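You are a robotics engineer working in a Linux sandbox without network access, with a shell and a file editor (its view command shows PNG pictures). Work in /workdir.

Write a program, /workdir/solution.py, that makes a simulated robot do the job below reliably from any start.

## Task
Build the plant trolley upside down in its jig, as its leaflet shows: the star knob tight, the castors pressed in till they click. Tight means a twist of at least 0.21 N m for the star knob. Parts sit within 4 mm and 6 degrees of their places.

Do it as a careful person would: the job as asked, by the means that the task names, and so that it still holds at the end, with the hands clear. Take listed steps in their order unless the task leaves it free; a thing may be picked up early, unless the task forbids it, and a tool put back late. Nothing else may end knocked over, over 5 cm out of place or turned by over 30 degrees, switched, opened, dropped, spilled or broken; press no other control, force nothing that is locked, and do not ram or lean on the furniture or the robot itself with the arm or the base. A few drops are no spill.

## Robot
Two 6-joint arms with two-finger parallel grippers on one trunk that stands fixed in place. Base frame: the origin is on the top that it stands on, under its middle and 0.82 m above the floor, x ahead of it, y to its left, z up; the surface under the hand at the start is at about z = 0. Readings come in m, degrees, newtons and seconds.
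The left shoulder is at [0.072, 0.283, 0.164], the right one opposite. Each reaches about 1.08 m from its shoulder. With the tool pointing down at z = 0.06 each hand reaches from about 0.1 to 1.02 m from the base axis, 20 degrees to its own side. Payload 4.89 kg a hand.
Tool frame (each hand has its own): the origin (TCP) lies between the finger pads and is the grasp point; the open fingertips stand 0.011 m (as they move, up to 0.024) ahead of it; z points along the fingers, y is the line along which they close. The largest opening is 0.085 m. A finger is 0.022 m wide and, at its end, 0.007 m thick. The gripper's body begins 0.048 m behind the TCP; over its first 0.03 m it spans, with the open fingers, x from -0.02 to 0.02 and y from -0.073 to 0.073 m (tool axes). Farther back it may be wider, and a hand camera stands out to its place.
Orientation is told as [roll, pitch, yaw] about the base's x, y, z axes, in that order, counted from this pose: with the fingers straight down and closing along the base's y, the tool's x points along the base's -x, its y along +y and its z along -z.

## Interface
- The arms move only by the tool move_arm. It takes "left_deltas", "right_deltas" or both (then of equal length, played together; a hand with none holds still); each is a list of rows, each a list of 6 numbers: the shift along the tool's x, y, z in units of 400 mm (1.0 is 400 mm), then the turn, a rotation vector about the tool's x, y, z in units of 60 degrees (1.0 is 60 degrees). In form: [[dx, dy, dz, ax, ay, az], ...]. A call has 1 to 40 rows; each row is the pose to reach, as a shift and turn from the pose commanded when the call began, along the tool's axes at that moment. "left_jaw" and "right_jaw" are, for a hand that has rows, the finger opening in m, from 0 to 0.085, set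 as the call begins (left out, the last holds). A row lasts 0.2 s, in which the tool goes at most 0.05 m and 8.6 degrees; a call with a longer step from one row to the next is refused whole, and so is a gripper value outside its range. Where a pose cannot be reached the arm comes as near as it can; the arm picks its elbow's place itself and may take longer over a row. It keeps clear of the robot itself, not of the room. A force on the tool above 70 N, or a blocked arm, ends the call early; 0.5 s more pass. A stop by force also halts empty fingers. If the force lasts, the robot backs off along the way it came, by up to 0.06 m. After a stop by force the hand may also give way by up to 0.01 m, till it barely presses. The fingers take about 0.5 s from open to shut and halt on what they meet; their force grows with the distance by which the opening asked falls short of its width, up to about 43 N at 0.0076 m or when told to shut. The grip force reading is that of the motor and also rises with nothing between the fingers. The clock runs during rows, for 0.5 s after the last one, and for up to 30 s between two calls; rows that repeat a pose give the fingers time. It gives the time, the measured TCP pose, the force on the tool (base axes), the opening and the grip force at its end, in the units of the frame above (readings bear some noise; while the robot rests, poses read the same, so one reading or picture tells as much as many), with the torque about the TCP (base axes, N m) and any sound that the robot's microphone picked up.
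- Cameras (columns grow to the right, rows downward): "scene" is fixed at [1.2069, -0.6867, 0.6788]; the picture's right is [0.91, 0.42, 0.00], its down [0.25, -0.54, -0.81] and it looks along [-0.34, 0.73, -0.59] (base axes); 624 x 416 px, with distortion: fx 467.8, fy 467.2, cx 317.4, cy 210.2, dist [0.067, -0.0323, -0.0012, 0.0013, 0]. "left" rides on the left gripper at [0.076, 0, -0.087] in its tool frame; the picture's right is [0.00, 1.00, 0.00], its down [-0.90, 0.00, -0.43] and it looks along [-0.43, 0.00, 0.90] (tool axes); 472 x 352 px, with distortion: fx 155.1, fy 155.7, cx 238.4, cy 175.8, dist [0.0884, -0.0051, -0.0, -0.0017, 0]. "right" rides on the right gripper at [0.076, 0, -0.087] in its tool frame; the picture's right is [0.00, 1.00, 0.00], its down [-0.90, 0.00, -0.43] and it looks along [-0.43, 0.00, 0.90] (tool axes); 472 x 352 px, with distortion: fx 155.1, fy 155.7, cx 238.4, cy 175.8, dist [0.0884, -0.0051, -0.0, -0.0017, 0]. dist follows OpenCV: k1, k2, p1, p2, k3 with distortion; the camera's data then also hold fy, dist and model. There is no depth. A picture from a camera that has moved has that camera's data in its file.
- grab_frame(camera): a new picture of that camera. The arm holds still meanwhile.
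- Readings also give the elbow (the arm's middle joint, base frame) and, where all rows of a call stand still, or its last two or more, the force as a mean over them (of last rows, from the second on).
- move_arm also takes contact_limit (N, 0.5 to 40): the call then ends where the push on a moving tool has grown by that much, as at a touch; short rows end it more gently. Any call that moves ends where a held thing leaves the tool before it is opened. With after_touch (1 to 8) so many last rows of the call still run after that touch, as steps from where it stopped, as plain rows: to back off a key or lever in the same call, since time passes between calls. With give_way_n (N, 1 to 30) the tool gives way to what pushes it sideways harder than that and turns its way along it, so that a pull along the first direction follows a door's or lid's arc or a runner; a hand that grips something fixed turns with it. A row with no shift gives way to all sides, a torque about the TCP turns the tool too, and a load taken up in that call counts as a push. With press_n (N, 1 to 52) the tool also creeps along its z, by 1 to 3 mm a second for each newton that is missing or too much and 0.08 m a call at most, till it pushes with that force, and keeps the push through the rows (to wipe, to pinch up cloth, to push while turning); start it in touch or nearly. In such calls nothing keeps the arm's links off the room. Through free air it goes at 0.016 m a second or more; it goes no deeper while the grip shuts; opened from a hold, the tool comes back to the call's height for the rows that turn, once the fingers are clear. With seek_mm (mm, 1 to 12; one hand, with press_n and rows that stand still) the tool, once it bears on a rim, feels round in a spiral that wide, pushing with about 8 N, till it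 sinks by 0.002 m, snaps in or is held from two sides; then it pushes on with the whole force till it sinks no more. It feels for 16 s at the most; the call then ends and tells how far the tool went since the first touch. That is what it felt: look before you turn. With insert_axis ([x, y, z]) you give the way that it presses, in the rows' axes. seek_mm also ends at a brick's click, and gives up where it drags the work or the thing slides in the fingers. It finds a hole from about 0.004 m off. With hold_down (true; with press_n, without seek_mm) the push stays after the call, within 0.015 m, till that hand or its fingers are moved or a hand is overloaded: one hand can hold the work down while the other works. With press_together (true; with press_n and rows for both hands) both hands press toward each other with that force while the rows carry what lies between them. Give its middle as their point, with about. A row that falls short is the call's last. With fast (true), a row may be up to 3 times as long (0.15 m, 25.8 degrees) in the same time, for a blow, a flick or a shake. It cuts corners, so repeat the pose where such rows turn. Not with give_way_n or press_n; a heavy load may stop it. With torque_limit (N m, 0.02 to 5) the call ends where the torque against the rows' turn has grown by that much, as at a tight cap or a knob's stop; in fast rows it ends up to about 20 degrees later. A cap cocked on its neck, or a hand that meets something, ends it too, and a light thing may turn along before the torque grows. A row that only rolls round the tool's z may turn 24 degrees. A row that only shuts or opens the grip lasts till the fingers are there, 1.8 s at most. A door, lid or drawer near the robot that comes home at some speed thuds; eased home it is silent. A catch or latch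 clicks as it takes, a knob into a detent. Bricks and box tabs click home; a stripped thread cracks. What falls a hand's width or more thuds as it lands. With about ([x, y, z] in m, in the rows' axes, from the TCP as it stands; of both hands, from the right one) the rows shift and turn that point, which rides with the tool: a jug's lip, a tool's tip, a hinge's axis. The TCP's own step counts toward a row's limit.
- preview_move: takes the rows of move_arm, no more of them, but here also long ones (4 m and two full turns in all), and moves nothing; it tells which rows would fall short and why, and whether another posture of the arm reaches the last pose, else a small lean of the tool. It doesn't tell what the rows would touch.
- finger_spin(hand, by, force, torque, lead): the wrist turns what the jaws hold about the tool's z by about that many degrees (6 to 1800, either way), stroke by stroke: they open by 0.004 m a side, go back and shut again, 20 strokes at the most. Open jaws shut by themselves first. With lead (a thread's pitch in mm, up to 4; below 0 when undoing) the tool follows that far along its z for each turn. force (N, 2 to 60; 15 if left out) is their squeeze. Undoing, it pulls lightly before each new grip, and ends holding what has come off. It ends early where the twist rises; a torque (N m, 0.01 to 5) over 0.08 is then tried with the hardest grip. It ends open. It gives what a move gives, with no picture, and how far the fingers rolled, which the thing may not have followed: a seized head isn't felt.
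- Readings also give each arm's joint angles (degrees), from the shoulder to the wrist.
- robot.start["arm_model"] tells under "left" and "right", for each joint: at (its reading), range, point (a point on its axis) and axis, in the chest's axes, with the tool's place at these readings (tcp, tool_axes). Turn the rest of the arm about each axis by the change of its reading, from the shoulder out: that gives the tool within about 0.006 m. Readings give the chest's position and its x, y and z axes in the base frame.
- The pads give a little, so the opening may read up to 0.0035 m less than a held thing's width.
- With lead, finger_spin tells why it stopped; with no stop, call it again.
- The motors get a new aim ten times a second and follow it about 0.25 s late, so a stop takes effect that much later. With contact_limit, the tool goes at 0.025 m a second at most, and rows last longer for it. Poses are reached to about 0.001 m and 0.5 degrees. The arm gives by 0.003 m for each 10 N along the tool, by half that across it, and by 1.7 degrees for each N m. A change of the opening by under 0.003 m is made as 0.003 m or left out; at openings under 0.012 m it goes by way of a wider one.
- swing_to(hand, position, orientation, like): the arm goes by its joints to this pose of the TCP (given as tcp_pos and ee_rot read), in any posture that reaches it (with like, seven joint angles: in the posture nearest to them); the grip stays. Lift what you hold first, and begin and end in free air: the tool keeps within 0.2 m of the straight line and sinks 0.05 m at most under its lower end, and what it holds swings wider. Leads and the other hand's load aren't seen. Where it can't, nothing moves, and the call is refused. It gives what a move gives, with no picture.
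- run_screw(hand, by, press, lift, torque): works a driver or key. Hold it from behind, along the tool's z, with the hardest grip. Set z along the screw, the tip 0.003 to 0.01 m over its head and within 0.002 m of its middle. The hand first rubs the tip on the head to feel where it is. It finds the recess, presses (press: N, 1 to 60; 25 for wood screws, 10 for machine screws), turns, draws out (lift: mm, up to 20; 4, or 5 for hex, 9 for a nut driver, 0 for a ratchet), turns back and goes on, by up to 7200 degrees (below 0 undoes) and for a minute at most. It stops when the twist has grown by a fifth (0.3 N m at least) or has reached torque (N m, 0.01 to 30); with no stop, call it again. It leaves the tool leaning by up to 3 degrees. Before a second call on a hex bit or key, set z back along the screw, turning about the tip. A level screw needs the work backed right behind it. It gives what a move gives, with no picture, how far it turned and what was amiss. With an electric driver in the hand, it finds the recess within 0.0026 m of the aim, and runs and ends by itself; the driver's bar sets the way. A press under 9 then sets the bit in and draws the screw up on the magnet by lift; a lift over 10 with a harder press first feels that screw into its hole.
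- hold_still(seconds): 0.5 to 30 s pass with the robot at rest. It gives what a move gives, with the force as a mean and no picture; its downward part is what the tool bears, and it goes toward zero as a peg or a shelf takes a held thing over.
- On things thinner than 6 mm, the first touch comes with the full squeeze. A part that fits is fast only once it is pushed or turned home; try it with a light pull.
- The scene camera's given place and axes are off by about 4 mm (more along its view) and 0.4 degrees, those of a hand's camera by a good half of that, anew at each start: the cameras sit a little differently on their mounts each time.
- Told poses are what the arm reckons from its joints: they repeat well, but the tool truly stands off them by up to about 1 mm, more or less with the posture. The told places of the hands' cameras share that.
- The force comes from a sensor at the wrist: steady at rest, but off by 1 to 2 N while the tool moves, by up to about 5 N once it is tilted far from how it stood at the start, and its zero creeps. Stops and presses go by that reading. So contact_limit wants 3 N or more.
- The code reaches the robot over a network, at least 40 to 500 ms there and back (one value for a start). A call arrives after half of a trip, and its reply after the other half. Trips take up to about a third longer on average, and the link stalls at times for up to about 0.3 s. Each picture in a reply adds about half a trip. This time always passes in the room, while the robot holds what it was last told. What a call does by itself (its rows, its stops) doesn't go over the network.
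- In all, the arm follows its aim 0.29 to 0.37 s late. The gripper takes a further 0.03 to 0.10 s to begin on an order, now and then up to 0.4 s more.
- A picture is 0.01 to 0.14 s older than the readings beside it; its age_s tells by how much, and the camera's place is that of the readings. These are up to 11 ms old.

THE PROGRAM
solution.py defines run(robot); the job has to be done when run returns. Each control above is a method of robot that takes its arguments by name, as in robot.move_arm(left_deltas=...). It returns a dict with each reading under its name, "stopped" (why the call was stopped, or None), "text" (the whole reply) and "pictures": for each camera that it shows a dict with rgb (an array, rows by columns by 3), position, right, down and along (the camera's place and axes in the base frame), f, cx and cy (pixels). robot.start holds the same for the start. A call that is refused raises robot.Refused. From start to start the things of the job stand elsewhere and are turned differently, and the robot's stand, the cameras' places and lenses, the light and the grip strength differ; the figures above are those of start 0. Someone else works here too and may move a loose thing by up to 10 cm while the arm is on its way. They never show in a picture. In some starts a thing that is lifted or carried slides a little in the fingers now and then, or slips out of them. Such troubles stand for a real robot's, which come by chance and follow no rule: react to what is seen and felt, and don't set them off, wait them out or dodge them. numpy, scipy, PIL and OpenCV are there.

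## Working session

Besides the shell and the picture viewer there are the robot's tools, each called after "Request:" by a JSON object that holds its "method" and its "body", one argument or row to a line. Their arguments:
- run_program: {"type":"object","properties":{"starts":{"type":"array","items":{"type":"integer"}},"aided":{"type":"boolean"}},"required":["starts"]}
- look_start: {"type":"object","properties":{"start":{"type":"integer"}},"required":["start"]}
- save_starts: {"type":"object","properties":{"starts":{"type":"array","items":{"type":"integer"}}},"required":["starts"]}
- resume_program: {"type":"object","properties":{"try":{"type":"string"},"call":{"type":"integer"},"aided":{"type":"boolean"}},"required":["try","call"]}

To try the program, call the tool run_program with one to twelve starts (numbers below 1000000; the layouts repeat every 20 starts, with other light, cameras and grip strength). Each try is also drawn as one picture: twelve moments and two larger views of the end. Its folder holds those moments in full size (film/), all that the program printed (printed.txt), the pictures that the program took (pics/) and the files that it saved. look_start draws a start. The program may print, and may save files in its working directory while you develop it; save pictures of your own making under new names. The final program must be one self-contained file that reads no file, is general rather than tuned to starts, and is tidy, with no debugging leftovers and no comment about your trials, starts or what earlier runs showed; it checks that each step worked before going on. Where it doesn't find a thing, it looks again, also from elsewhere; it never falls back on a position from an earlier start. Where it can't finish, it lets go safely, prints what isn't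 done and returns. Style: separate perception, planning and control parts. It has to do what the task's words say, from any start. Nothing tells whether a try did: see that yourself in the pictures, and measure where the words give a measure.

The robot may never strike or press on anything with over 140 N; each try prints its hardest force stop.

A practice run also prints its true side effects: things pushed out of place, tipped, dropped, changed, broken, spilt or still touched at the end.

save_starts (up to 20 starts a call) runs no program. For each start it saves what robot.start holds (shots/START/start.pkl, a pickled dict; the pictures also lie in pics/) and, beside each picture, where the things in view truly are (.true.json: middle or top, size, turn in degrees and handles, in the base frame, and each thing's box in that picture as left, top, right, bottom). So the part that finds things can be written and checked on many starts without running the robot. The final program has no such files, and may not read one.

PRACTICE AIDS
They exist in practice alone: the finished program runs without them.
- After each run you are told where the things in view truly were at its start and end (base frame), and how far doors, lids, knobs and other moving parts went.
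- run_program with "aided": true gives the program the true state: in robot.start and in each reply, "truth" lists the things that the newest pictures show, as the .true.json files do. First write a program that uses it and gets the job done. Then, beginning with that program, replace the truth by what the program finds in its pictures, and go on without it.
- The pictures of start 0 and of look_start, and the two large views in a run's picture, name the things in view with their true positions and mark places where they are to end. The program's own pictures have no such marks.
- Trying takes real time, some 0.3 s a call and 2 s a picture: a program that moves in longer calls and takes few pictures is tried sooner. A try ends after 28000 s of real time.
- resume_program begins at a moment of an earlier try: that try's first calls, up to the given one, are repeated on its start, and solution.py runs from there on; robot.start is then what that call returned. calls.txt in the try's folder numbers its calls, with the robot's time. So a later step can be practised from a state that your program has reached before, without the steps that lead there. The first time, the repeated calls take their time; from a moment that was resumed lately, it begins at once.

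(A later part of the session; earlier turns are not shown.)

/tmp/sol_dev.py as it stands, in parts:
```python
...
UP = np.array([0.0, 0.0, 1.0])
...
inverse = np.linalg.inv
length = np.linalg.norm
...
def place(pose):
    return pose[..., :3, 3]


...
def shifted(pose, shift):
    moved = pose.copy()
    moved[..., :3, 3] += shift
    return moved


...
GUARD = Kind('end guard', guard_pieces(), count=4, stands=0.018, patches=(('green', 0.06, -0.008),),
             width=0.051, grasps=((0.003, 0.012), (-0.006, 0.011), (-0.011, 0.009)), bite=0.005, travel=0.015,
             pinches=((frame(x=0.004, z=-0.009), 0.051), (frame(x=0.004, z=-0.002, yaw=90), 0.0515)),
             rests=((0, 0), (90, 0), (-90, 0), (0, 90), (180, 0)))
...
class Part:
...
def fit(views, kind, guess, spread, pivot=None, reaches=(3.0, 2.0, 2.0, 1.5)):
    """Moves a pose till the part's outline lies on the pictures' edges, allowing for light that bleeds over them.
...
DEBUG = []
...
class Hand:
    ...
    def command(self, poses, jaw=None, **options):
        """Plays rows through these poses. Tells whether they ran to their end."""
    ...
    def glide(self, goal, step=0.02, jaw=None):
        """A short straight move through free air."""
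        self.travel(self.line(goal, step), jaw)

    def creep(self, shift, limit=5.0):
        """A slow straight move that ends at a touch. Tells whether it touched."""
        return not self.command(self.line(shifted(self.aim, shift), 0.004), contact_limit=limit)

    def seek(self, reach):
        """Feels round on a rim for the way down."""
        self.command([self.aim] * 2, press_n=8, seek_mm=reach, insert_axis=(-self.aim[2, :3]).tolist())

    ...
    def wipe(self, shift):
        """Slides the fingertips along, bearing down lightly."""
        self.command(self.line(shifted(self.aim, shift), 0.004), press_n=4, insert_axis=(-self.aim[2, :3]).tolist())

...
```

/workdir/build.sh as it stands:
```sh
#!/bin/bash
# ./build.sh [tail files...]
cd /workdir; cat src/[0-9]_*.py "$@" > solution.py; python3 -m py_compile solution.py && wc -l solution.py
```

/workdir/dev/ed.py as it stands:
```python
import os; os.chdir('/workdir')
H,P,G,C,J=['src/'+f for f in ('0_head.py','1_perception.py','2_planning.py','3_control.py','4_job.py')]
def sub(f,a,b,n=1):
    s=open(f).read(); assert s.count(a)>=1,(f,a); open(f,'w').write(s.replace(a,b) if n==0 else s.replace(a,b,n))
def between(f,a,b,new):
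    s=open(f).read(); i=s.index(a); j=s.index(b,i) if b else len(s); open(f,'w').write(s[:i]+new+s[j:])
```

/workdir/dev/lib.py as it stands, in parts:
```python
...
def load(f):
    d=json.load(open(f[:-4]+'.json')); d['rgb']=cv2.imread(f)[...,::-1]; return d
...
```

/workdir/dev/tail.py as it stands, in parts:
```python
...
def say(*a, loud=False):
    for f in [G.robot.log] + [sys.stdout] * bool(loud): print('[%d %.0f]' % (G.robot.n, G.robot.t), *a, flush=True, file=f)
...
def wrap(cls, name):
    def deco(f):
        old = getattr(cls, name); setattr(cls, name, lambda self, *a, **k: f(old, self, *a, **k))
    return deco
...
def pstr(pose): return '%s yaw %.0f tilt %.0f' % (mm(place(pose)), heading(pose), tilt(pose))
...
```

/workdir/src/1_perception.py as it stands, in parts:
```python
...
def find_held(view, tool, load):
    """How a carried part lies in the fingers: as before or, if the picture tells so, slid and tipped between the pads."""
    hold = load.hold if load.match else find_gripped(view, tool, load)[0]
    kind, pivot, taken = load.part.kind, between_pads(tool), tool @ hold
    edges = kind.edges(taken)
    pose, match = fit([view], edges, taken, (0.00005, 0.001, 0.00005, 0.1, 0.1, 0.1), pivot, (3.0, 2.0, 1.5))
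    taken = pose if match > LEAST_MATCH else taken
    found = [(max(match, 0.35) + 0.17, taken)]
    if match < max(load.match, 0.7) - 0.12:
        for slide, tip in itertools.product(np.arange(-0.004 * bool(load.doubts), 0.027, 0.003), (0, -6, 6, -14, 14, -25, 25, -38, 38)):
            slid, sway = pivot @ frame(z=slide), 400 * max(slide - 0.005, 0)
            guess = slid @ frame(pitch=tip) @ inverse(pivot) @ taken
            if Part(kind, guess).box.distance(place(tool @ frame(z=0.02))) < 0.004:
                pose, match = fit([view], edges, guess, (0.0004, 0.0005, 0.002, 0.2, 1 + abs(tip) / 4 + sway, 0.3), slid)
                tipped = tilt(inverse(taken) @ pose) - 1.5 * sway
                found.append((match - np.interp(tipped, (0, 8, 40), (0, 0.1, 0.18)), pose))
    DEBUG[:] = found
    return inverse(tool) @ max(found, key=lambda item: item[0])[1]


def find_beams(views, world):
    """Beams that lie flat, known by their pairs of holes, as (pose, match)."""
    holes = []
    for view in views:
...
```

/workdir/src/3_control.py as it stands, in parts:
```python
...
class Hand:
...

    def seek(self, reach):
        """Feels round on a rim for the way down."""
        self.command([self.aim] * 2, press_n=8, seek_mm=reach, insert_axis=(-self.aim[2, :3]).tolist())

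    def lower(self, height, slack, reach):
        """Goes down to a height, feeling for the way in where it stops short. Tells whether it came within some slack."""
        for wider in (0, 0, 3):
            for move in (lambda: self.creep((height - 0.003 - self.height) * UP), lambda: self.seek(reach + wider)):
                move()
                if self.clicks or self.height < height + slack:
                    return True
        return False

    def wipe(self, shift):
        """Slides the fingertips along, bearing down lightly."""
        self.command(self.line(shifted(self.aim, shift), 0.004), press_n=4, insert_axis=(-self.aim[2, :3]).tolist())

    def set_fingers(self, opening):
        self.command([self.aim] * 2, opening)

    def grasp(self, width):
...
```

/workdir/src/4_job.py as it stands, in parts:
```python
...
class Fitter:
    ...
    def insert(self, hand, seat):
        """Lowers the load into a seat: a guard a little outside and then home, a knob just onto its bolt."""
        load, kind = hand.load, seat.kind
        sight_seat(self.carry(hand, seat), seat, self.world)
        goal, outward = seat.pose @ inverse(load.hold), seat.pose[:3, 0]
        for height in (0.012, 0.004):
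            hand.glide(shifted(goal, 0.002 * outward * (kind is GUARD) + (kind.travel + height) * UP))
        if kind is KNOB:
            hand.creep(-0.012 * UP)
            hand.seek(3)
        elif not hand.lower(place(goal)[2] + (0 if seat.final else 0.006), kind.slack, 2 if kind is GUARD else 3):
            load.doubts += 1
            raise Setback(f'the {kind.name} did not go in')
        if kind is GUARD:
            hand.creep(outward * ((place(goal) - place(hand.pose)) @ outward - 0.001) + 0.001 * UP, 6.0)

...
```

```bash
cd /workdir/dev && python3 - <<'E'
from ed import *
sub(P,"""    DEBUG[:] = found
    return inverse(tool) @ max(found, key=lambda item: item[0])[1]
""","""    DEBUG[:] = found
    pose = max(found, key=lambda item: item[0])[1]
    if length(place(pose) - place(taken)) > 0.01:
        pivot = shifted(pivot, Part(kind, pose).middle - place(pivot))
        pose = fit([view], edges, pose, (0.002, 0.0005, 0.002, 0.2, 8, 0.3), pivot, (3.0, 3.0, 2.0, 2.0))[0]
    return inverse(tool) @ pose
""")
between(C,"    def seek(self, reach):","    def wipe(","""    def seek(self, reach):
        \"\"\"Feels round on a rim for the way down, so many mm wide. Tells whether it found one.\"\"\"
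        return not self.command([self.aim] * 2, press_n=8, seek_mm=reach, insert_axis=(-self.aim[2, :3]).tolist())

    def lower(self, height, slack, reach):
        \"\"\"Goes down to a height, feeling for the way in where it stops short. Tells whether it came within some slack.\"\"\"
        def arrived():
            return self.clicks > 0 or self.height < height + slack

        for _ in range(3):
            self.creep((height - 0.003 - self.height) * UP)
            over_rim = shifted(self.aim, 0.002 * UP)
            if not (arrived() or self.seek(reach) or arrived()):
                self.glide(over_rim)
                reach += 2
            elif arrived():
                return True
        return False

""")
sub(J,"elif not hand.lower(place(goal)[2] + (0 if seat.final else 0.006), kind.slack, 2 if kind is GUARD else 3):","elif not hand.lower(place(goal)[2] + short, kind.slack - short / 2, 2 if kind is GUARD else 3):")
sub(J,"""        goal, outward = seat.pose @ inverse(load.hold), seat.pose[:3, 0]
""","""        goal, outward = seat.pose @ inverse(load.hold), seat.pose[:3, 0]
        short = 0.0 if seat.final else 0.006
""")
E
python3 held.py inj; grep -h "since the first touch" ../runs/01[78]*/trace.txt | sed 's/.*seek_mm/seek/' | cut -c1-330 | awk '{print $2, $(NF-0)}' | sort | uniq -c; grep -h "since the first touch" ../runs/01[78]*/trace.txt | sed 's/.*first touch//' | cut -c1-140
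```

```text
162
cross beam 6/-0 0/-24 4/0 2/6 5/-0 8/21 0/0 6/-24 8/-0 3/18 9/0 3/25 10/0 5/-4 4/-0 9/-15 2/0 1/-25 5/0 2/-21 7/-0 3/12
washer 2/0 1/11>1/11! 0/0 2/-13>2/13! 1/0 1/22>2/22! 1/-0 2/1 1/-0 2/16>2/16! 2/-0 1/14>2/14! 1/-0 0/19>1/19! 1/0 1/17>1/17! 1/-0 0/14>1/14! 1/0 1/-5
star knob 4/0 7/-25>8/25! 7/-0 3/-17>3/17! 5/0 7/12>2/12! 6/-0 6/-14>7/14! 6/0 2/3 1/0 8/11>8/11! 7/-0 2/-11>3/11! 2/-0 5/-12>5/12!
end guard 9/-0 7/-16 9/0 3/-4 0/-0 7/7 6/-0 10/24 5/0>3/2! 2/-22 4/-0 1/4 3/0 2/22 4/-0 6/21 9/-0 8/-22 3/-0 10/3 3/-0 9/-14 1/-0 6/3 9/-0 1/9 7/-0 4/21 6/0 2/1 5/-0 10/4 0/0 10/4 3/-0 7/-15 6/0 10/-21 5/0 2/-6 4/-0 5/-19 4/-0 7/18>3/18! 1/0 8/24 8/-0 10/24 5/0 9/-1 9/0 3/13 6/-0 4/-21 0/0 7/7 6/-0 2/4 4/0 9/-17 6/0 1/-9 7/0 3/-13 8/0 5/-12 10/0 10/17 8/0 6/-7 5/-0 8/-16 6/0 7/13 1/0 4/6 7/0 7/1 4/0 5/-7 6/0>3/2! 6/-6>3/2! 6/0 3/-10>3/5! 5/0 6/-6 6/0 4/17 1/0 9/-12 9/-0 7/3 6/0>3/3! 2/-18 1/-0 5/-17 8/-0 4/-1 2/-0 2/-11 9/-0 4/6
socket 3/0 3/-6 1/0 3/-9>3/9! 2/0>1/6! 5/-7>1/9! 2/0 2/-4>3/4! 3/0 5/-2 4/-0>4/0! 3/14>2/14! 2/0 4/22>2/22! 4/0>4/0! 1/-4 4/0 5/-7 3/0 4/-18 2/0 0/16>4/16! 0/0 0/-5>1/5! 4/-0>4/0! 5/13>4/13! 5/-0 0/-21 4/0 2/-17 3/-0 4/-2 3/0>1/6! 0/4 2/-0 2/4 1/0 3/16>1/16! 4/0 0/11>1/11! 3/0 3/16>3/16! 0/-0 3/-15>3/15! 5/-0 2/-5>2/5! 1/0 3/11>0/11! 0/-0 3/-4>3/4! 2/-0 1/10>2/10! 3/-0 5/9>1/9! 3/0 2/-1 1/-0 4/17>1/17! 0/-0 1/24>2/24! 4/0 3/1 4/0>4/0! 1/22>1/22! 2/0 3/-16>3/16! 3/0>3/0! 0/4 4/0 3/-18>3/18! 0/-0 5/-1 4/-0 4/-1>4/1!
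castor 11/-0 12/-8 2/0 19/23>15/23! 0/0 20/23>3/2! 3/0 18/16>21/16! 8/0 0/-7>3/7! 2/0 5/10>3/10! 19/-0 17/-22>14/22! 8/-0 10/24 4/0 10/24>10/24! 4/0 16/-1 16/0 13/21>11/21! 1/0 8/-9 20/-0 3/-5 15/-0 12/-19 15/-0 4/18>6/18! 11/-0 18/-21 14/-0 4/9>5/9! 1/-0 19/-17 17/0 8/-2 16/0 17/13>3/8! 14/0 16/-16 15/-0 9/-5 14/-0 12/3 19/-0 3/19 18/-0 4/7>2/6! 16/0 4/-19 6/0 3/-24>3/1! 9/0 12/-9 14/-0 20/14 17/-0 3/-15 9/0 4/14>8/14! 17/-0 10/5 14/-0 18/-12 0/0 14/8 14/0 2/8>4/8! 0/-0 8/-6
      1 2} -0.0001]']
      1 2} -0.0016]']
      1 2} 0.0]']
      7 2} one']
      2 3} -0.0001]']
      1 3} -0.0007]']
      1 3} -0.0069]']
      1 3} 0.0001]']
      1 3} 0.0]']
     20 3} one']
      1 5} one']
      2 6} one']
: [-0.0014, -0.001, -0.0003]', 'stopped in row 2 (right hand): it sank and bears again, or is held from two sides; the commanded pose is now
: [-0.0019, 0.0033, -0.0084]', 'stopped in row 2 (left hand): it sank and bears again, or is held from two sides; the commanded pose is now 
: [0.0015, -0.0002, 0.0002]', 'stopped in row 2 (left hand): it sank and bears again, or is held from two sides; the commanded pose is now t
: [0.0003, 0.0008, -0.0149]', 'stopped in row 2 (left hand): it sank and bears again, or is held from two sides; the commanded pose is now t
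: [0.002, 0.0009, -0.0147]', 'stopped in row 2 (left hand): it sank and bears again, or is held from two sides; the commanded pose is now th
: [-0.0044, -0.001, -0.0149]', 'stopped in row 2 (left hand): it sank and bears again, or is held from two sides; the commanded pose is now 
: [-0.0014, 0.002, -0.0069]']
: [0.0027, 0.0005, -0.0153]', 'stopped in row 2 (left hand): it sank and bears again, or is held from two sides; the commanded pose is now t
: [-0.0024, -0.0023, -0.0186]', 'stopped in row 2 (left hand): it sank and bears again, or is held from two sides; the commanded pose is now
: [0.0013, -0.0003, 0.0001]', 'stopped in row 2 (left hand): it sank and bears again, or is held from two sides; the commanded pose is now t
: [-0.0007, 0.0029, -0.0149]', 'stopped in row 2 (left hand): it sank and bears again, or is held from two sides; the commanded pose is now 
: [0.0012, -0.0025, 0.0]']
: [-0.0013, -0.0012, -0.0001]']
: [-0.001, 0.0066, -0.015]', 'stopped in row 2 (left hand): it sank and bears again, or is held from two sides; the commanded pose is now th
: [-0.0025, -0.001, -0.0128]', 'stopped in row 2 (left hand): it sank and bears again, or is held from two sides; the commanded pose is now 
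: [-0.0012, 0.0028, -0.0185]', 'stopped in row 2 (left hand): it sank and bears again, or is held from two sides; the commanded pose is now 
: [-0.0032, 0.0012, -0.0165]', 'stopped in row 2 (left hand): it sank and bears again, or is held from two sides; the commanded pose is now 
: [0.0011, -0.002, -0.0019]', 'stopped in row 2 (left hand): it sank and bears again, or is held from two sides; the commanded pose is now t
: [-0.001, -0.0024, -0.0149]', 'stopped in row 2 (right hand): it sank and bears again, or is held from two sides; the commanded pose is now
: [0.0002, 0.0026, -0.0176]', 'stopped in row 2 (left hand): it sank and bears again, or is held from two sides; the commanded pose is now t
: [0.0027, 0.0013, 0.0001]']
: [0.0027, 0.0001, -0.0001]']
: [0.0029, -0.0011, -0.006]', 'stopped in row 2 (left hand): it sank and bears again, or is held from two sides; the commanded pose is now t
: [0.0028, 0.0008, 0.0]']
: [0.003, 0.0002, -0.0001]']
: [0.0026, -0.0004, -0.006]', 'stopped in row 2 (left hand): it sank and bears again, or is held from two sides; the commanded pose is now t
: [-0.002, 0.0012, -0.0007]']
: [-0.0012, -0.0009, -0.0067]', 'stopped in row 2 (left hand): it sank and bears again, or is held from two sides; the commanded pose is now
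: [-0.0022, 0.0017, -0.0017]', 'stopped in row 2 (left hand): it sank and bears again, or is held from two sides; the commanded pose is now 
: [0.0007, 0.0006, -0.0016]']
: [-0.0019, -0.0018, -0.015]', 'stopped in row 2 (right hand): it sank and bears again, or is held from two sides; the commanded pose is now
: [-0.0016, 0.0007, -0.0151]', 'stopped in row 2 (left hand): it sank and bears again, or is held from two sides; the commanded pose is now 
: [0.0012, 0.0, 0.0001]', 'stopped in row 2 (left hand): it sank and bears again, or is held from two sides; the commanded pose is now the m
: [-0.002, 0.0017, -0.0161]', 'stopped in row 2 (left hand): it sank and bears again, or is held from two sides; the commanded pose is now t
: [-0.0016, -0.0026, 0.0]', 'stopped in row 2 (left hand): it sank and bears again, or is held from two sides; the commanded pose is now the
: [0.0016, 0.0001, 0.0002]', 'stopped in row 2 (left hand): it sank and bears again, or is held from two sides; the commanded pose is now th
: [0.0, 0.0006, -0.0149]', 'stopped in row 2 (right hand): it sank and bears again, or is held from two sides; the commanded pose is now the
: [-0.0011, -0.0016, -0.015]', 'stopped in row 2 (right hand): it sank and bears again, or is held from two sides; the commanded pose is now
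: [-0.0024, 0.002, -0.0152]', 'stopped in row 2 (left hand): it sank and bears again, or is held from two sides; the commanded pose is now t
```

```bash
cd /workdir && cat > dev/tail_drop.py <<'E'

RNG = np.random.default_rng(); DROPS = dict(n=0, seat=0)
PDROP = {'cross beam': 0.5, 'washer': 0.6, 'star knob': 0.6, 'end guard': 0.12, 'socket': 0.3, 'castor': 0.25}
@wrap(Fitter, 'install')
def _(old, self, seat):
    DROPS['seat'] = 0; return old(self, seat)
@wrap(Fitter, 'carry')
def _(old, self, hand, seat):
    hand.dropping = DROPS['seat'] < 1 and RNG.random() < PDROP[seat.kind.name]
    return old(self, hand, seat)
@wrap(Hand, 'travel')
def _(old, self, poses, jaw=None):
    if self.load and getattr(self, 'dropping', False):
        self.dropping = False; k = int(RNG.integers(0, len(poses) + 1)); DROPS['seat'] += 1
        if k: old(self, poses[:k], jaw)
        say('INJECT drop', self.load.part.kind.name, pstr(self.pose @ self.load.hold), loud=True)
        self.robot.move_arm(**{self.side + '_deltas': [[0] * 6] * 2, self.side + '_jaw': self.load.width + 0.008})
        self.command([self.aim] * 3, 0.0)
    return old(self, poses, jaw)
E
./build.sh dev/tail.py dev/tail_drop.py
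```

```text
2067 solution.py
```

Request:
{"method": "run_program", "body": {
  "starts": [111,112,113,114,115,116],
  "aided": true
}}

```text
start 111: the program ran to its end; ended at 1641 s after 727 calls; force stops 0; side effects: none; picture: runs/019_start111/film.png
truly, at the start (base frame, m): cross beam middle [0.855, -0.125, 0.024], turned 180.0 degrees; wide washer middle [0.95, 0.2, 0.026], turned 90.0 degrees; end guard middle [0.926, -0.295, 0.021], turned 180.0 degrees; castor socket middle [0.955, 0.305, 0.027], turned 90.0 degrees; end guard middle [0.93, -0.204, 0.021], turned 90.0 degrees; castor socket middle [0.955, 0.365, 0.027], turned 90.0 degrees; end guard middle [0.82, -0.299, 0.021], turned -90.0 degrees; castor socket middle [0.955, 0.425, 0.027], turned 90.0 degrees; end guard middle [0.816, -0.207, 0.021], turned 180.0 degrees; castor socket middle [0.955, 0.485, 0.027], turned 90.0 degrees; star knob middle [0.76, 0.2, 0.023], turned 90.0 degrees; twin castor middle [0.755, 0.354, 0.049], turned 90.0 degrees; twin castor middle [0.755, 0.469, 0.049], turned 90.0 degrees; twin castor middle [0.84, 0.354, 0.049], turned 90.0 degrees; twin castor middle [0.84, 0.469, 0.049], turned 90.0 degrees; pencil middle [0.425, -0.14, 0.004], turned -95.0 degrees
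truly, at the end (base frame, m): cross beam middle [0.856, 0.09, 0.024], turned 0.0 degrees; wide washer middle [0.856, 0.09, 0.037], turned 73.0 degrees; end guard middle [0.856, -0.03, 0.03], turned -90.0 degrees; castor socket middle [0.857, -0.026, 0.032], turned 82.0 degrees; end guard middle [0.736, 0.089, 0.03], turned 180.0 degrees; castor socket middle [0.972, 0.09, 0.032], turned 72.0 degrees; end guard middle [0.856, 0.209, 0.03], turned 90.0 degrees; castor socket middle [0.856, 0.206, 0.032], turned 72.0 degrees; end guard middle [0.976, 0.09, 0.03], turned 0.0 degrees; castor socket middle [0.74, 0.089, 0.032], turned 55.0 degrees; star knob middle [0.856, 0.09, 0.049], turned 110.0 degrees; twin castor middle [0.727, 0.089, 0.059], turned -179.0 degrees; twin castor middle [0.959, 0.09, 0.059], turned -180.0 degrees; twin castor middle [0.856, -0.013, 0.059], turned 90.0 degrees; twin castor middle [0.856, 0.219, 0.059], turned 90.0 degrees; shelf pin middle [0.667, -0.415, 0.005], turned 31.0 degrees
truly, parts that move: island left top drawer slides from 0 (shut) to 351 (open) mm: 0 at the start, 0 to 0 on the way, 0 at the end; island right top drawer slides from 0 (shut) to 351 (open) mm: 0 at the start, 0 to 0 on the way, 0 at the end
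70.4 -59.4  30. ] yaw -62 tilt 0 true-est [-0.2 -0.3  0. ] dyaw -0 dtilt 0 [([0.772, -0.063, 0.021], -62.0, 0)]
[403 991] INJECT drop end guard [855.6   5.3 114.3] yaw -89 tilt 0
Trying again: the end guard slipped out.
[411 1008] study end guard [859.8  -6.3  27.3]
[418 1024] tumbled end guard at [853.8  -3.3  39.3] -> [855.9   8.1  46. ] yaw -90 tilt 18 match 0.93 cover 0.83 true-est [ 0.1  0.2 -0.6] dyaw 1 dtilt -0
[418 1024] searched end guard True [855.9   8.1  46. ] yaw -90 tilt 18 true-est [ 0.1  0.2 -0.6] dyaw 1 dtilt -0 [([0.856, 0.002, 0.038], -89.0, 18)]
[498 1142] INJECT drop socket [878.6 140.7 106.2] yaw -38 tilt 0
Trying again: the socket slipped out.
[505 1153] study socket [925.8 146.7  18.6]
[512 1169] tumbled socket at [931.8 146.7  18.6] -> [931.2 144.7  12. ] yaw 1 tilt 180 match 0.86 cover 0.49 true-est [-0.2 -0.7  0. ] dyaw 0 dtilt 0
[512 1169] searched socket True [931.2 144.7  12. ] yaw 1 tilt 180 true-est [-0.2 -0.7  0. ] dyaw 0 dtilt 0 [([0.931, 0.144, 0.025], 121.0, 180)]
[512 1169] == plan socket left [931.2 144.7  12. ] yaw 1 tilt 180 cost 39.8 pinch 14 lean 60 -> stop [749.8 -28.1  22.8] yaw 90 tilt 100 31s
[528 1231] study socket [750.5 -15.   25.8]
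[535 1246] tumbled socket at [748.8  -3.3  18.6] -> [747.2 -19.3  23.9] yaw 108 tilt 79 match 0.92 cover 0.64 true-est [-0.1 -0.4 -0.4] dyaw 0 dtilt -2
[535 1246] searched socket True [747.2 -19.3  23.9] yaw 108 tilt 79 true-est [-0.1 -0.4 -0.4] dyaw 0 dtilt -2 [([0.748, -0.007, 0.021], 32.0, 77)]
[535 1246] == plan socket right [747.2 -19.3  23.9] yaw 108 tilt 79 cost 19.0 pinch 22 lean 19 -> stop [ 749.7 -290.3   38. ] yaw 90 tilt 0 31s
[607 1395] INJECT drop castor [842.8 423.2 137.3] yaw 89 tilt 2
Trying again: the castor slipped out.
[614 1405] study castor [844.9 503.7  25.1]
[621 1420] tumbled castor at [835.9 509.7  25.1] -> [833.9 480.8  44.8] yaw 99 tilt 85 match 0.72 cover 0.36 true-est [-0.1 -1.1 -0.8] dyaw -15 dtilt -3
[621 1420] searched castor True [833.9 480.8  44.8] yaw 99 tilt 85 true-est [-0.1 -1.1 -0.8] dyaw -15 dtilt -3 [([0.835, 0.494, 0.032], 84.0, 82)]
[621 1420] == plan castor left [833.9 480.8  44.8] yaw 99 tilt 85 cost 15.9 pinch 38 lean 25 -> stop [854.3 205.4  45. ] yaw -75 tilt 0 14s
[623 1444] sight castor True 0.57 moved [-0.1  0.2  0. ] -1.4 true-est [-0.3 -1.3 -0.8] dyaw -13 dtilt -3
Trying again: the castor did not go in.
[659 1541] == target 1 ('seat', '[855.9 206.7  45. ] yaw 90 tilt 0')
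The trolley is built.
[727 1641] real 2540 s, cpu 314 s

start 112: the program ran to its end; ended at 2086 s after 736 calls; force stops 0; side effects: none; picture: runs/019_start112/film.png
truly, at the start (base frame, m): cross beam middle [0.855, -0.125, 0.024], turned 180.0 degrees; wide washer middle [0.95, 0.2, 0.026], turned 90.0 degrees; end guard middle [0.926, -0.295, 0.021], turned 180.0 degrees; castor socket middle [0.955, 0.305, 0.027], turned 90.0 degrees; end guard middle [0.93, -0.204, 0.021], turned 90.0 degrees; castor socket middle [0.955, 0.365, 0.027], turned 90.0 degrees; end guard middle [0.82, -0.299, 0.021], turned -90.0 degrees; castor socket middle [0.955, 0.425, 0.027], turned 90.0 degrees; end guard middle [0.816, -0.207, 0.021], turned 180.0 degrees; castor socket middle [0.955, 0.485, 0.027], turned 90.0 degrees; star knob middle [0.76, 0.2, 0.023], turned 90.0 degrees; twin castor middle [0.755, 0.354, 0.049], turned 90.0 degrees; twin castor middle [0.755, 0.469, 0.049], turned 90.0 degrees; twin castor middle [0.84, 0.354, 0.049], turned 90.0 degrees; twin castor middle [0.84, 0.469, 0.049], turned 90.0 degrees; trolley leaflet middle [0.581, 0.069, 0.133], turned 90.0 degrees
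truly, at the end (base frame, m): cross beam middle [0.855, 0.09, 0.024], turned -180.0 degrees; wide washer middle [0.855, 0.089, 0.037], turned 69.0 degrees; end guard middle [0.855, -0.03, 0.03], turned -90.0 degrees; castor socket middle [0.855, -0.026, 0.032], turned 74.0 degrees; end guard middle [0.735, 0.089, 0.03], turned -180.0 degrees; castor socket middle [0.739, 0.088, 0.032], turned 72.0 degrees; end guard middle [0.854, 0.209, 0.03], turned 90.0 degrees; castor socket middle [0.97, 0.091, 0.032], turned 77.0 degrees; end guard middle [0.974, 0.091, 0.03], turned 0.0 degrees; castor socket middle [0.854, 0.205, 0.032], turned -166.0 degrees; star knob middle [0.855, 0.089, 0.049], turned -67.0 degrees; twin castor middle [0.755, 0.354, 0.049], turned 90.0 degrees; twin castor middle [0.756, 0.193, 0.036], turned -11.0 degrees; twin castor middle [0.851, 0.35, 0.049], turned 45.0 degrees; twin castor middle [0.84, 0.469, 0.049], turned 90.0 degrees; shelf pin middle [0.667, -0.415, 0.005], turned 31.0 degrees
truly, parts that move: island left top drawer slides from 0 (shut) to 351 (open) mm: 0 at the start, 0 to 0 on the way, 0 at the end; island right top drawer slides from 0 (shut) to 351 (open) mm: 0 at the start, 0 to 0 on the way, 0 at the end
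hed castor True [744.7 171.   30.9] yaw -3 tilt 117 true-est [-0.4 -0.3 -0.7] dyaw -3 dtilt 1 [([0.762, 0.169, 0.036], -6.0, 118)]
[679 1822] == no transfer castor
[679 1822] drag castor [744.7 171.   30.9] yaw -3 tilt 117
[683 1852] study castor [762.4 169.3  36.7]
[689 1864] tumbled castor at [775.8 194.4  37. ] -> [744.9 200.2  30.3] yaw -7 tilt 116 match 0.66 cover 0.42 true-est [-0.4 -1.1 -0.5] dyaw 1 dtilt 2
[689 1864] searched castor True [744.9 200.2  30.3] yaw -7 tilt 116 true-est [-0.4 -1.1 -0.5] dyaw 1 dtilt 2 [([0.762, 0.197, 0.036], -6.0, 118)]
[689 1864] == no transfer castor
[689 1864] drag castor [744.9 200.2  30.3] yaw -7 tilt 116
[693 1895] study castor [762.4 198.1  36.5]
[700 1910] tumbled castor at [775.8 164.4  37. ] -> [744.7 169.6  31.3] yaw -6 tilt 119 match 0.67 cover 0.36 true-est [-0.5  0.3 -0.7] dyaw 0 dtilt -1
[700 1910] searched castor True [744.7 169.6  31.3] yaw -6 tilt 119 true-est [-0.5  0.3 -0.7] dyaw 0 dtilt -1 [([0.762, 0.168, 0.036], -6.0, 118)]
[700 1910] == no transfer castor
[700 1910] drag castor [744.7 169.6  31.3] yaw -6 tilt 119
[704 1943] study castor [762.5 167.7  36.7]
[710 1956] tumbled castor at [775.8 194.4  37. ] -> [745.1 200.2  30.7] yaw -7 tilt 117 match 0.65 cover 0.42 true-est [-0.7 -1.1 -0.5] dyaw 0 dtilt 1
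[710 1956] searched castor True [745.1 200.2  30.7] yaw -7 tilt 117 true-est [-0.7 -1.1 -0.5] dyaw 0 dtilt 1 [([0.762, 0.197, 0.036], -7.0, 118)]
[710 1956] == no transfer castor
[710 1956] drag castor [745.1 200.2  30.7] yaw -7 tilt 117
[715 1994] study castor [762.7 198.1  36.5]
[721 2003] tumbled castor at [775.8 188.4  37. ] -> [746.2 191.1  31.1] yaw -7 tilt 117 match 0.63 cover 0.33 true-est [-0.7 -0.  -0.9] dyaw -4 dtilt 1
[721 2003] searched castor True [746.2 191.1  31.1] yaw -7 tilt 117 true-est [-0.7 -0.  -0.9] dyaw -4 dtilt 1 [([0.763, 0.188, 0.036], -11.0, 118)]
[721 2003] == no transfer castor
[721 2003] drag castor [746.2 191.1  31.1] yaw -7 tilt 117
[725 2038] study castor [763.7 188.   36.9]
[731 2050] tumbled castor at [757.8 164.4  37. ] -> [726.8 171.1  32.2] yaw -10 tilt 120 match 0.63 cover 0.36 true-est [-0.5  0.2 -1.2] dyaw -1 dtilt -2
[731 2050] searched castor True [726.8 171.1  32.2] yaw -10 tilt 120 true-est [-0.5  0.2 -1.2] dyaw -1 dtilt -2 [([0.744, 0.168, 0.036], -11.0, 118)]
[731 2050] == no transfer castor
[731 2050] drag castor [726.8 171.1  32.2] yaw -10 tilt 120
Giving up: the castor could not be fitted.
Not done: 4 x castor.
[736 2086] real 3047 s, cpu 731 s

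start 113: the program ran to its end; ended at 1665 s after 710 calls; force stops 0; side effects: none; picture: runs/019_start113/film.png
truly, at the start (base frame, m): cross beam middle [0.855, -0.125, 0.024], turned 180.0 degrees; wide washer middle [0.95, 0.2, 0.026], turned 90.0 degrees; end guard middle [0.926, -0.295, 0.021], turned 180.0 degrees; castor socket middle [0.955, 0.305, 0.027], turned 90.0 degrees; end guard middle [0.93, -0.204, 0.021], turned 90.0 degrees; castor socket middle [0.955, 0.365, 0.027], turned 90.0 degrees; end guard middle [0.82, -0.299, 0.021], turned -90.0 degrees; castor socket middle [0.955, 0.425, 0.027], turned 90.0 degrees; end guard middle [0.816, -0.207, 0.021], turned 180.0 degrees; castor socket middle [0.955, 0.485, 0.027], turned 90.0 degrees; star knob middle [0.76, 0.2, 0.023], turned 90.0 degrees; twin castor middle [0.755, 0.354, 0.049], turned 90.0 degrees; twin castor middle [0.755, 0.469, 0.049], turned 90.0 degrees; twin castor middle [0.84, 0.354, 0.049], turned 90.0 degrees; twin castor middle [0.84, 0.469, 0.049], turned 90.0 degrees; battery pack middle [0.396, 0.485, 0.027], turned -178.0 degrees
truly, at the end (base frame, m): cross beam middle [0.855, 0.09, 0.024], turned 180.0 degrees; wide washer middle [0.855, 0.09, 0.037], turned -96.0 degrees; end guard middle [0.855, -0.03, 0.03], turned -90.0 degrees; castor socket middle [0.855, -0.027, 0.032], turned 81.0 degrees; end guard middle [0.735, 0.09, 0.03], turned 180.0 degrees; castor socket middle [0.971, 0.089, 0.032], turned -165.0 degrees; end guard middle [0.856, 0.21, 0.03], turned 90.0 degrees; castor socket middle [0.856, 0.206, 0.032], turned 56.0 degrees; end guard middle [0.975, 0.089, 0.03], turned 0.0 degrees; castor socket middle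 [0.739, 0.09, 0.032], turned 56.0 degrees; star knob middle [0.855, 0.09, 0.049], turned 75.0 degrees; twin castor middle [0.855, -0.013, 0.059], turned 91.0 degrees; twin castor middle [0.958, 0.09, 0.059], turned -180.0 degrees; twin castor middle [0.726, 0.09, 0.059], turned -179.0 degrees; twin castor middle [0.856, 0.219, 0.059], turned 91.0 degrees; shelf pin middle [0.667, -0.415, 0.005], turned 31.0 degrees
truly, parts that move: island left top drawer slides from 0 (shut) to 351 (open) mm: 0 at the start, 0 to 0 on the way, 0 at the end; island right top drawer slides from 0 (shut) to 351 (open) mm: 0 at the start, 0 to 0 on the way, 0 at the end
rying again: the socket slipped out.
[430 1073] study socket [910.9 210.   18.6]
[437 1089] tumbled socket at [916.9 213.   18.6] -> [900.  207.4  24.2] yaw 116 tilt 78 match 0.92 cover 0.51 true-est [-0.2 -1.  -0.5] dyaw 0 dtilt -1
[437 1089] searched socket True [900.  207.4  24.2] yaw 116 tilt 78 true-est [-0.2 -1.  -0.5] dyaw 0 dtilt -1 [([0.912, 0.21, 0.021], 99.0, 77)]
[437 1089] == plan socket left [900.  207.4  24.2] yaw 116 tilt 78 cost 23.3 pinch 22 lean 19 -> stop [750. -15.  38.] yaw -120 tilt 0 33s
[495 1210] held socket  nom 0.45 best 0.62 shift [0. 0. 0.] turn [-0.  0. -0.] true-est [1.4 0.6 0.8] dyaw 0 dtilt 5
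[531 1276] INJECT drop castor [860.5 186.3 134.6] yaw -121 tilt 24
[532 1278]    ! move_arm ['heard: thud']
Trying again: the castor slipped out.
[539 1294] study castor [745.9 285.   25.1]
[546 1310] tumbled castor at [748.9 285.   25.1] -> [719.7 287.6  21.5] yaw 57 tilt 92 match 0.72 cover 0.44 true-est [ 0.6 -1.1 -1. ] dyaw 12 dtilt -2
[546 1310] searched castor True [719.7 287.6  21.5] yaw 57 tilt 92 true-est [ 0.6 -1.1 -1. ] dyaw 12 dtilt -2 [([0.734, 0.284, 0.033], 69.0, 90)]
[546 1310] == plan castor left [719.7 287.6  21.5] yaw 57 tilt 92 cost 41.5 pinch 40 lean 20 -> stop [732.  -19.9  31. ] yaw 60 tilt 90 15s
[549 1340] sight castor True 0.76 moved [-0.4  0.1  0. ] -0.9 true-est [ 1. -1. -1.] dyaw 13 dtilt -2
[561 1360] study castor [750.2 -15.7  31.3]
[568 1376] tumbled castor at [770.  -24.   25.1] -> [732.6 -22.8  30.8] yaw 62 tilt 89 match 0.79 cover 0.35 true-est [-0.4  0.2 -0. ] dyaw -0 dtilt 1
[568 1376] searched castor True [732.6 -22.8  30.8] yaw 62 tilt 89 true-est [-0.4  0.2 -0. ] dyaw -0 dtilt 1 [([0.75, -0.017, 0.031], 62.0, 90)]
[568 1376] == plan castor right [732.6 -22.8  30.8] yaw 62 tilt 89 cost 26.3 pinch 40 lean 1 -> stop [ 745.2 -272.    31. ] yaw -30 tilt 90 13s
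[582 1422] study castor [ 750.1 -290.2   31.5]
[589 1436] tumbled castor at [ 749.1 -300.    25.1] -> [ 745.7 -272.    30.5] yaw -32 tilt 88 match 0.82 cover 0.34 true-est [-0.   0.1 -0. ] dyaw 1 dtilt 2
[589 1436] searched castor True [ 745.7 -272.    30.5] yaw -32 tilt 88 true-est [-0.   0.1 -0. ] dyaw 1 dtilt 2 [([0.75, -0.29, 0.031], -31.0, 90)]
[589 1436] == plan castor right [ 745.7 -272.    30.5] yaw -32 tilt 88 cost 21.2 pinch 40 lean 28 -> stop [854.4 -26.9  45. ] yaw -165 tilt 0 15s
[601 1480] sight socket False 0.00 moved [0. 0. 0.] 0.0 true-est [ 0.6  1.9 -0. ] dyaw 0 dtilt -0
The trolley is built.
[710 1665] real 2522 s, cpu 297 s

start 114: the program ran to its end; ended at 1475 s after 477 calls; force stops 0; side effects: none; picture: runs/019_start114/film.png
truly, at the start (base frame, m): cross beam middle [0.855, -0.125, 0.024], turned 180.0 degrees; wide washer middle [0.95, 0.2, 0.026], turned 90.0 degrees; end guard middle [0.926, -0.295, 0.021], turned 180.0 degrees; castor socket middle [0.955, 0.305, 0.027], turned 90.0 degrees; end guard middle [0.93, -0.204, 0.021], turned 90.0 degrees; castor socket middle [0.955, 0.365, 0.027], turned 90.0 degrees; end guard middle [0.82, -0.299, 0.021], turned -90.0 degrees; castor socket middle [0.955, 0.425, 0.027], turned 90.0 degrees; end guard middle [0.816, -0.207, 0.021], turned 180.0 degrees; castor socket middle [0.955, 0.485, 0.027], turned 90.0 degrees; star knob middle [0.76, 0.2, 0.023], turned 90.0 degrees; twin castor middle [0.755, 0.354, 0.049], turned 90.0 degrees; twin castor middle [0.755, 0.469, 0.049], turned 90.0 degrees; twin castor middle [0.84, 0.354, 0.049], turned 90.0 degrees; twin castor middle [0.84, 0.469, 0.049], turned 90.0 degrees; trolley leaflet middle [0.582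, 0.058, 0.133], turned 87.0 degrees
truly, at the end (base frame, m): cross beam middle [0.855, 0.089, 0.024], turned 180.0 degrees; wide washer middle [0.855, 0.089, 0.037], turned 68.0 degrees; end guard middle [0.854, -0.032, 0.03], turned -90.0 degrees; castor socket middle [0.75, 0.208, 0.025], turned 133.0 degrees; end guard middle [0.736, 0.09, 0.03], turned 180.0 degrees; castor socket middle [0.955, 0.365, 0.027], turned 90.0 degrees; end guard middle [0.856, 0.209, 0.03], turned 90.0 degrees; castor socket middle [0.955, 0.425, 0.027], turned 90.0 degrees; end guard middle [0.987, 0.088, 0.03], turned 0.0 degrees; castor socket middle [0.955, 0.485, 0.027], turned 90.0 degrees; star knob middle [0.855, 0.09, 0.049], turned 64.0 degrees; twin castor middle [0.756, 0.354, 0.049], turned 89.0 degrees; twin castor middle [0.756, 0.469, 0.049], turned 89.0 degrees; twin castor middle [0.841, 0.354, 0.049], turned 89.0 degrees; twin castor middle [0.841, 0.469, 0.049], turned 89.0 degrees; shelf pin middle [0.667, -0.415, 0.005], turned 31.0 degrees
truly, parts that move: island left top drawer slides from 0 (shut) to 351 (open) mm: 0 at the start, 0 to 0 on the way, 0 at the end
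knob [759.1 199.3  78.9] yaw 72 tilt 0
Trying again: the star knob slipped out.
[128 285] study star knob [758.  199.7  68.3]
[135 300] tumbled star knob at [760.7 200.1  21.6] -> [759.  199.2  33. ] yaw 0 tilt 0 match 0.88 cover 1.00 true-est [-0.  -0.3  0.5] dyaw 0 dtilt 0
[135 300] searched star knob True [759.  199.2  33. ] yaw 0 tilt 0 true-est [-0.  -0.3  0.5] dyaw 0 dtilt 0 [([0.759, 0.2, 0.023], 90.0, 0)]
Trying again: the socket did not go in.
[289 797] == target 1 ('seat', '[977.9  90.1  45. ] yaw 151 tilt 0')
Trying again: the socket did not go in.
[303 863] == target 2 ('stop', '[749.7 209.1  38. ] yaw 60 tilt 0')
[304 870] INJECT drop socket [939.6 124.3  91.1] yaw 133 tilt 4
Trying again: the socket slipped out.
[312 884] study socket [937.7 149.1  18.6]
[319 900] tumbled socket at [940.7 146.1  18.6] -> [935.3 159.5  25.2] yaw 16 tilt 76 match 0.83 cover 0.62 true-est [-0.6 -0.3 -1. ] dyaw 0 dtilt 1
[319 900] searched socket True [935.3 159.5  25.2] yaw 16 tilt 76 true-est [-0.6 -0.3 -1. ] dyaw 0 dtilt 1 [([0.938, 0.147, 0.021], 51.0, 77)]
[319 900] == plan socket left [935.3 159.5  25.2] yaw 16 tilt 76 cost 14.7 plain lean 43 -> seat [980.2  91.4  45. ] yaw 136 tilt 0 0s
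Trying again: the fingers missed the socket.
[329 925] study socket [938.4 147.2  22. ]
[335 935] tumbled socket at [946.7 140.1  18.6] -> [932.8 144.1  24.6] yaw 86 tilt 77 match 0.96 cover 0.59 true-est [ 0.1 -0.1 -0.7] dyaw 0 dtilt -0
[335 935] searched socket True [932.8 144.1  24.6] yaw 86 tilt 77 true-est [ 0.1 -0.1 -0.7] dyaw 0 dtilt -0 [([0.945, 0.14, 0.021], 105.0, 77)]
[335 935] == plan socket left [932.8 144.1  24.6] yaw 86 tilt 77 cost 22.9 pinch 22 lean 18 -> stop [749.7 -40.9  38. ] yaw 60 tilt 0 37s
Trying again: the socket did not go in.
[372 1072] == target 1 ('seat', '[980.9  89.6  45. ] yaw -30 tilt 0')
Trying again: the socket did not go in.
[386 1137] == target 2 ('stop', '[749.7 209.1  38. ] yaw -120 tilt 0')
Trying again: the socket did not go in.
[414 1231] == target 1 ('seat', '[980.8  91.1  45. ] yaw -29 tilt 0')
Trying again: the socket did not go in.
[428 1297] == target 2 ('stop', '[749.7 209.1  38. ] yaw -120 tilt 0')
Trying again: the socket did not go in.
[456 1391] == target 1 ('seat', '[981.8  90.8  45. ] yaw -29 tilt 0')
Trying again: the socket did not go in.
[470 1456] == target 2 ('stop', '[749.7 209.1  38. ] yaw -120 tilt 0')
Giving up: the socket could not be fitted.
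Not done: 4 x socket, 4 x castor.
[477 1475] real 3598 s, cpu 204 s

start 115: the simulator could not run this start; take another

start 116: the program ran to its end; ended at 1379 s after 661 calls; force stops 0; side effects: none; picture: runs/019_start116/film.png
truly, at the start (base frame, m): cross beam middle [0.855, -0.125, 0.024], turned -180.0 degrees; wide washer middle [0.95, 0.2, 0.026], turned 90.0 degrees; end guard middle [0.926, -0.295, 0.021], turned 180.0 degrees; castor socket middle [0.955, 0.305, 0.027], turned 90.0 degrees; end guard middle [0.93, -0.203, 0.021], turned 90.0 degrees; castor socket middle [0.955, 0.365, 0.027], turned 90.0 degrees; end guard middle [0.82, -0.299, 0.021], turned -90.0 degrees; castor socket middle [0.955, 0.425, 0.027], turned 90.0 degrees; end guard middle [0.816, -0.207, 0.021], turned 180.0 degrees; castor socket middle [0.955, 0.485, 0.027], turned 90.0 degrees; star knob middle [0.76, 0.2, 0.023], turned 90.0 degrees; twin castor middle [0.755, 0.354, 0.049], turned 90.0 degrees; twin castor middle [0.755, 0.469, 0.049], turned 90.0 degrees; twin castor middle [0.84, 0.354, 0.049], turned 90.0 degrees; twin castor middle [0.84, 0.469, 0.049], turned 90.0 degrees; trolley leaflet middle [0.585, 0.137, 0.133], turned 92.0 degrees
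truly, at the end (base frame, m): cross beam middle [0.855, 0.09, 0.024], turned -180.0 degrees; wide washer middle [0.856, 0.091, 0.037], turned 142.0 degrees; end guard middle [0.856, -0.029, 0.03], turned -90.0 degrees; castor socket middle [0.856, -0.026, 0.032], turned 72.0 degrees; end guard middle [0.736, 0.09, 0.03], turned -180.0 degrees; castor socket middle [0.856, 0.206, 0.032], turned 73.0 degrees; end guard middle [0.855, 0.21, 0.03], turned 90.0 degrees; castor socket middle [0.972, 0.091, 0.032], turned 92.0 degrees; end guard middle [0.975, 0.091, 0.03], turned 0.0 degrees; castor socket middle [0.74, 0.09, 0.032], turned -90.0 degrees; star knob middle [0.856, 0.09, 0.049], turned 65.0 degrees; twin castor middle [0.726, 0.09, 0.059], turned 180.0 degrees; twin castor middle [0.958, 0.091, 0.059], turned -180.0 degrees; twin castor middle [0.856, -0.013, 0.059], turned 90.0 degrees; twin castor middle [0.855, 0.219, 0.059], turned 91.0 degrees; shelf pin middle [0.667, -0.415, 0.005], turned 31.0 degrees
truly, parts that move: island left top drawer slides from 0 (shut) to 351 (open) mm: 0 at the start, 0 to 0 on the way, 0 at the end; island right top drawer slides from 0 (shut) to 351 (open) mm: 0 at the start, 0 to 0 on the way, 0 at the end
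er 0.33 true-est [-0.2 -0.1 -5.4] dyaw 0 dtilt -1
[407 887] searched socket True [687.9 162.7  15. ] yaw 65 tilt 120 true-est [-0.2 -0.1 -5.4] dyaw 0 dtilt -1 [([0.694, 0.172, 0.016], 20.0, 119)]
[407 887] == plan socket left [687.9 162.7  15. ] yaw 65 tilt 120 cost 32.0 pinch 14 lean 4 -> stop [743.2 -26.6  22.8] yaw 60 tilt 100 33s
[410 922] sight socket True 0.89 moved [-0.4 -0.1  0. ] -1.2 true-est [-0.1  0.2 -5.4] dyaw 0 dtilt -1
[418 931] held socket  nom 0.75 best 0.92 shift [0.  0.3 0. ] turn [ 0.  0. -0.] true-est [-0.3 -0.3 -6.5] dyaw 0 dtilt -2
[422 937] study socket [749.6 -14.6  26. ]
[429 952] tumbled socket at [748.6 -15.6  18.6] -> [742.9 -26.   23.9] yaw 150 tilt 79 match 0.85 cover 0.67 true-est [ 0.6  0.  -0.5] dyaw 0 dtilt -2
[429 952] searched socket True [742.9 -26.   23.9] yaw 150 tilt 79 true-est [ 0.6  0.  -0.5] dyaw 0 dtilt -2 [([0.75, -0.015, 0.021], -65.0, 77)]
[429 952] == plan socket right [742.9 -26.   23.9] yaw 150 tilt 79 cost 20.0 pinch 22 lean 50 -> stop [ 749.8 -290.6   38. ] yaw 45 tilt 0 34s
[489 1075] INJECT drop castor [908.8  89.9  96.7] yaw -180 tilt 0
Trying again: the castor slipped out.
[497 1092] study castor [898.5 101.6  25. ]
[504 1108] tumbled castor at [898.5  98.6  49. ] -> [922.9 109.8  51. ] yaw -160 tilt 45 match 0.70 cover 0.48 true-est [ 0.4  0.3 -2. ] dyaw 2 dtilt 6
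[504 1108] searched castor True [922.9 109.8  51. ] yaw -160 tilt 45 true-est [ 0.4  0.3 -2. ] dyaw 2 dtilt 6 [([0.906, 0.103, 0.049], -158.0, 51)]
[504 1108] == plan castor left [922.9 109.8  51. ] yaw -160 tilt 45 cost 14.5 plain lean 15 -> stop [854.2 205.7  45. ] yaw -104 tilt 0 1s
[507 1124] sight castor True 0.58 moved [-0.8 -0.7  0. ] -1.5 true-est [ 1.4  0.5 -2. ] dyaw 4 dtilt 6
[515 1136] held castor  nom 0.70 best 0.87 shift [ 0.  -0.2  0. ] turn [-0. -0.  0.] true-est [ 0.3  0.2 -3.2] dyaw 2 dtilt 6
[604 1273] INJECT drop castor [846.5 212.7 136.1] yaw 90 tilt 1
Trying again: the castor slipped out.
[611 1284] study castor [769.4 290.5  25. ]
[618 1298] tumbled castor at [772.4 287.5  25. ] -> [778.6 307.5  26.8] yaw -117 tilt 48 match 0.67 cover 0.40 true-est [-0.1  1.1 -0.8] dyaw 0 dtilt 3
[618 1298] searched castor True [778.6 307.5  26.8] yaw -117 tilt 48 true-est [-0.1  1.1 -0.8] dyaw 0 dtilt 3 [([0.77, 0.292, 0.025], -117.0, 51)]
[618 1298] == plan castor left [778.6 307.5  26.8] yaw -117 tilt 48 cost 12.5 plain lean 15 -> stop [855.6 -25.5  45. ] yaw -45 tilt 0 0s
The trolley is built.
[661 1379] real 2028 s, cpu 251 s
```

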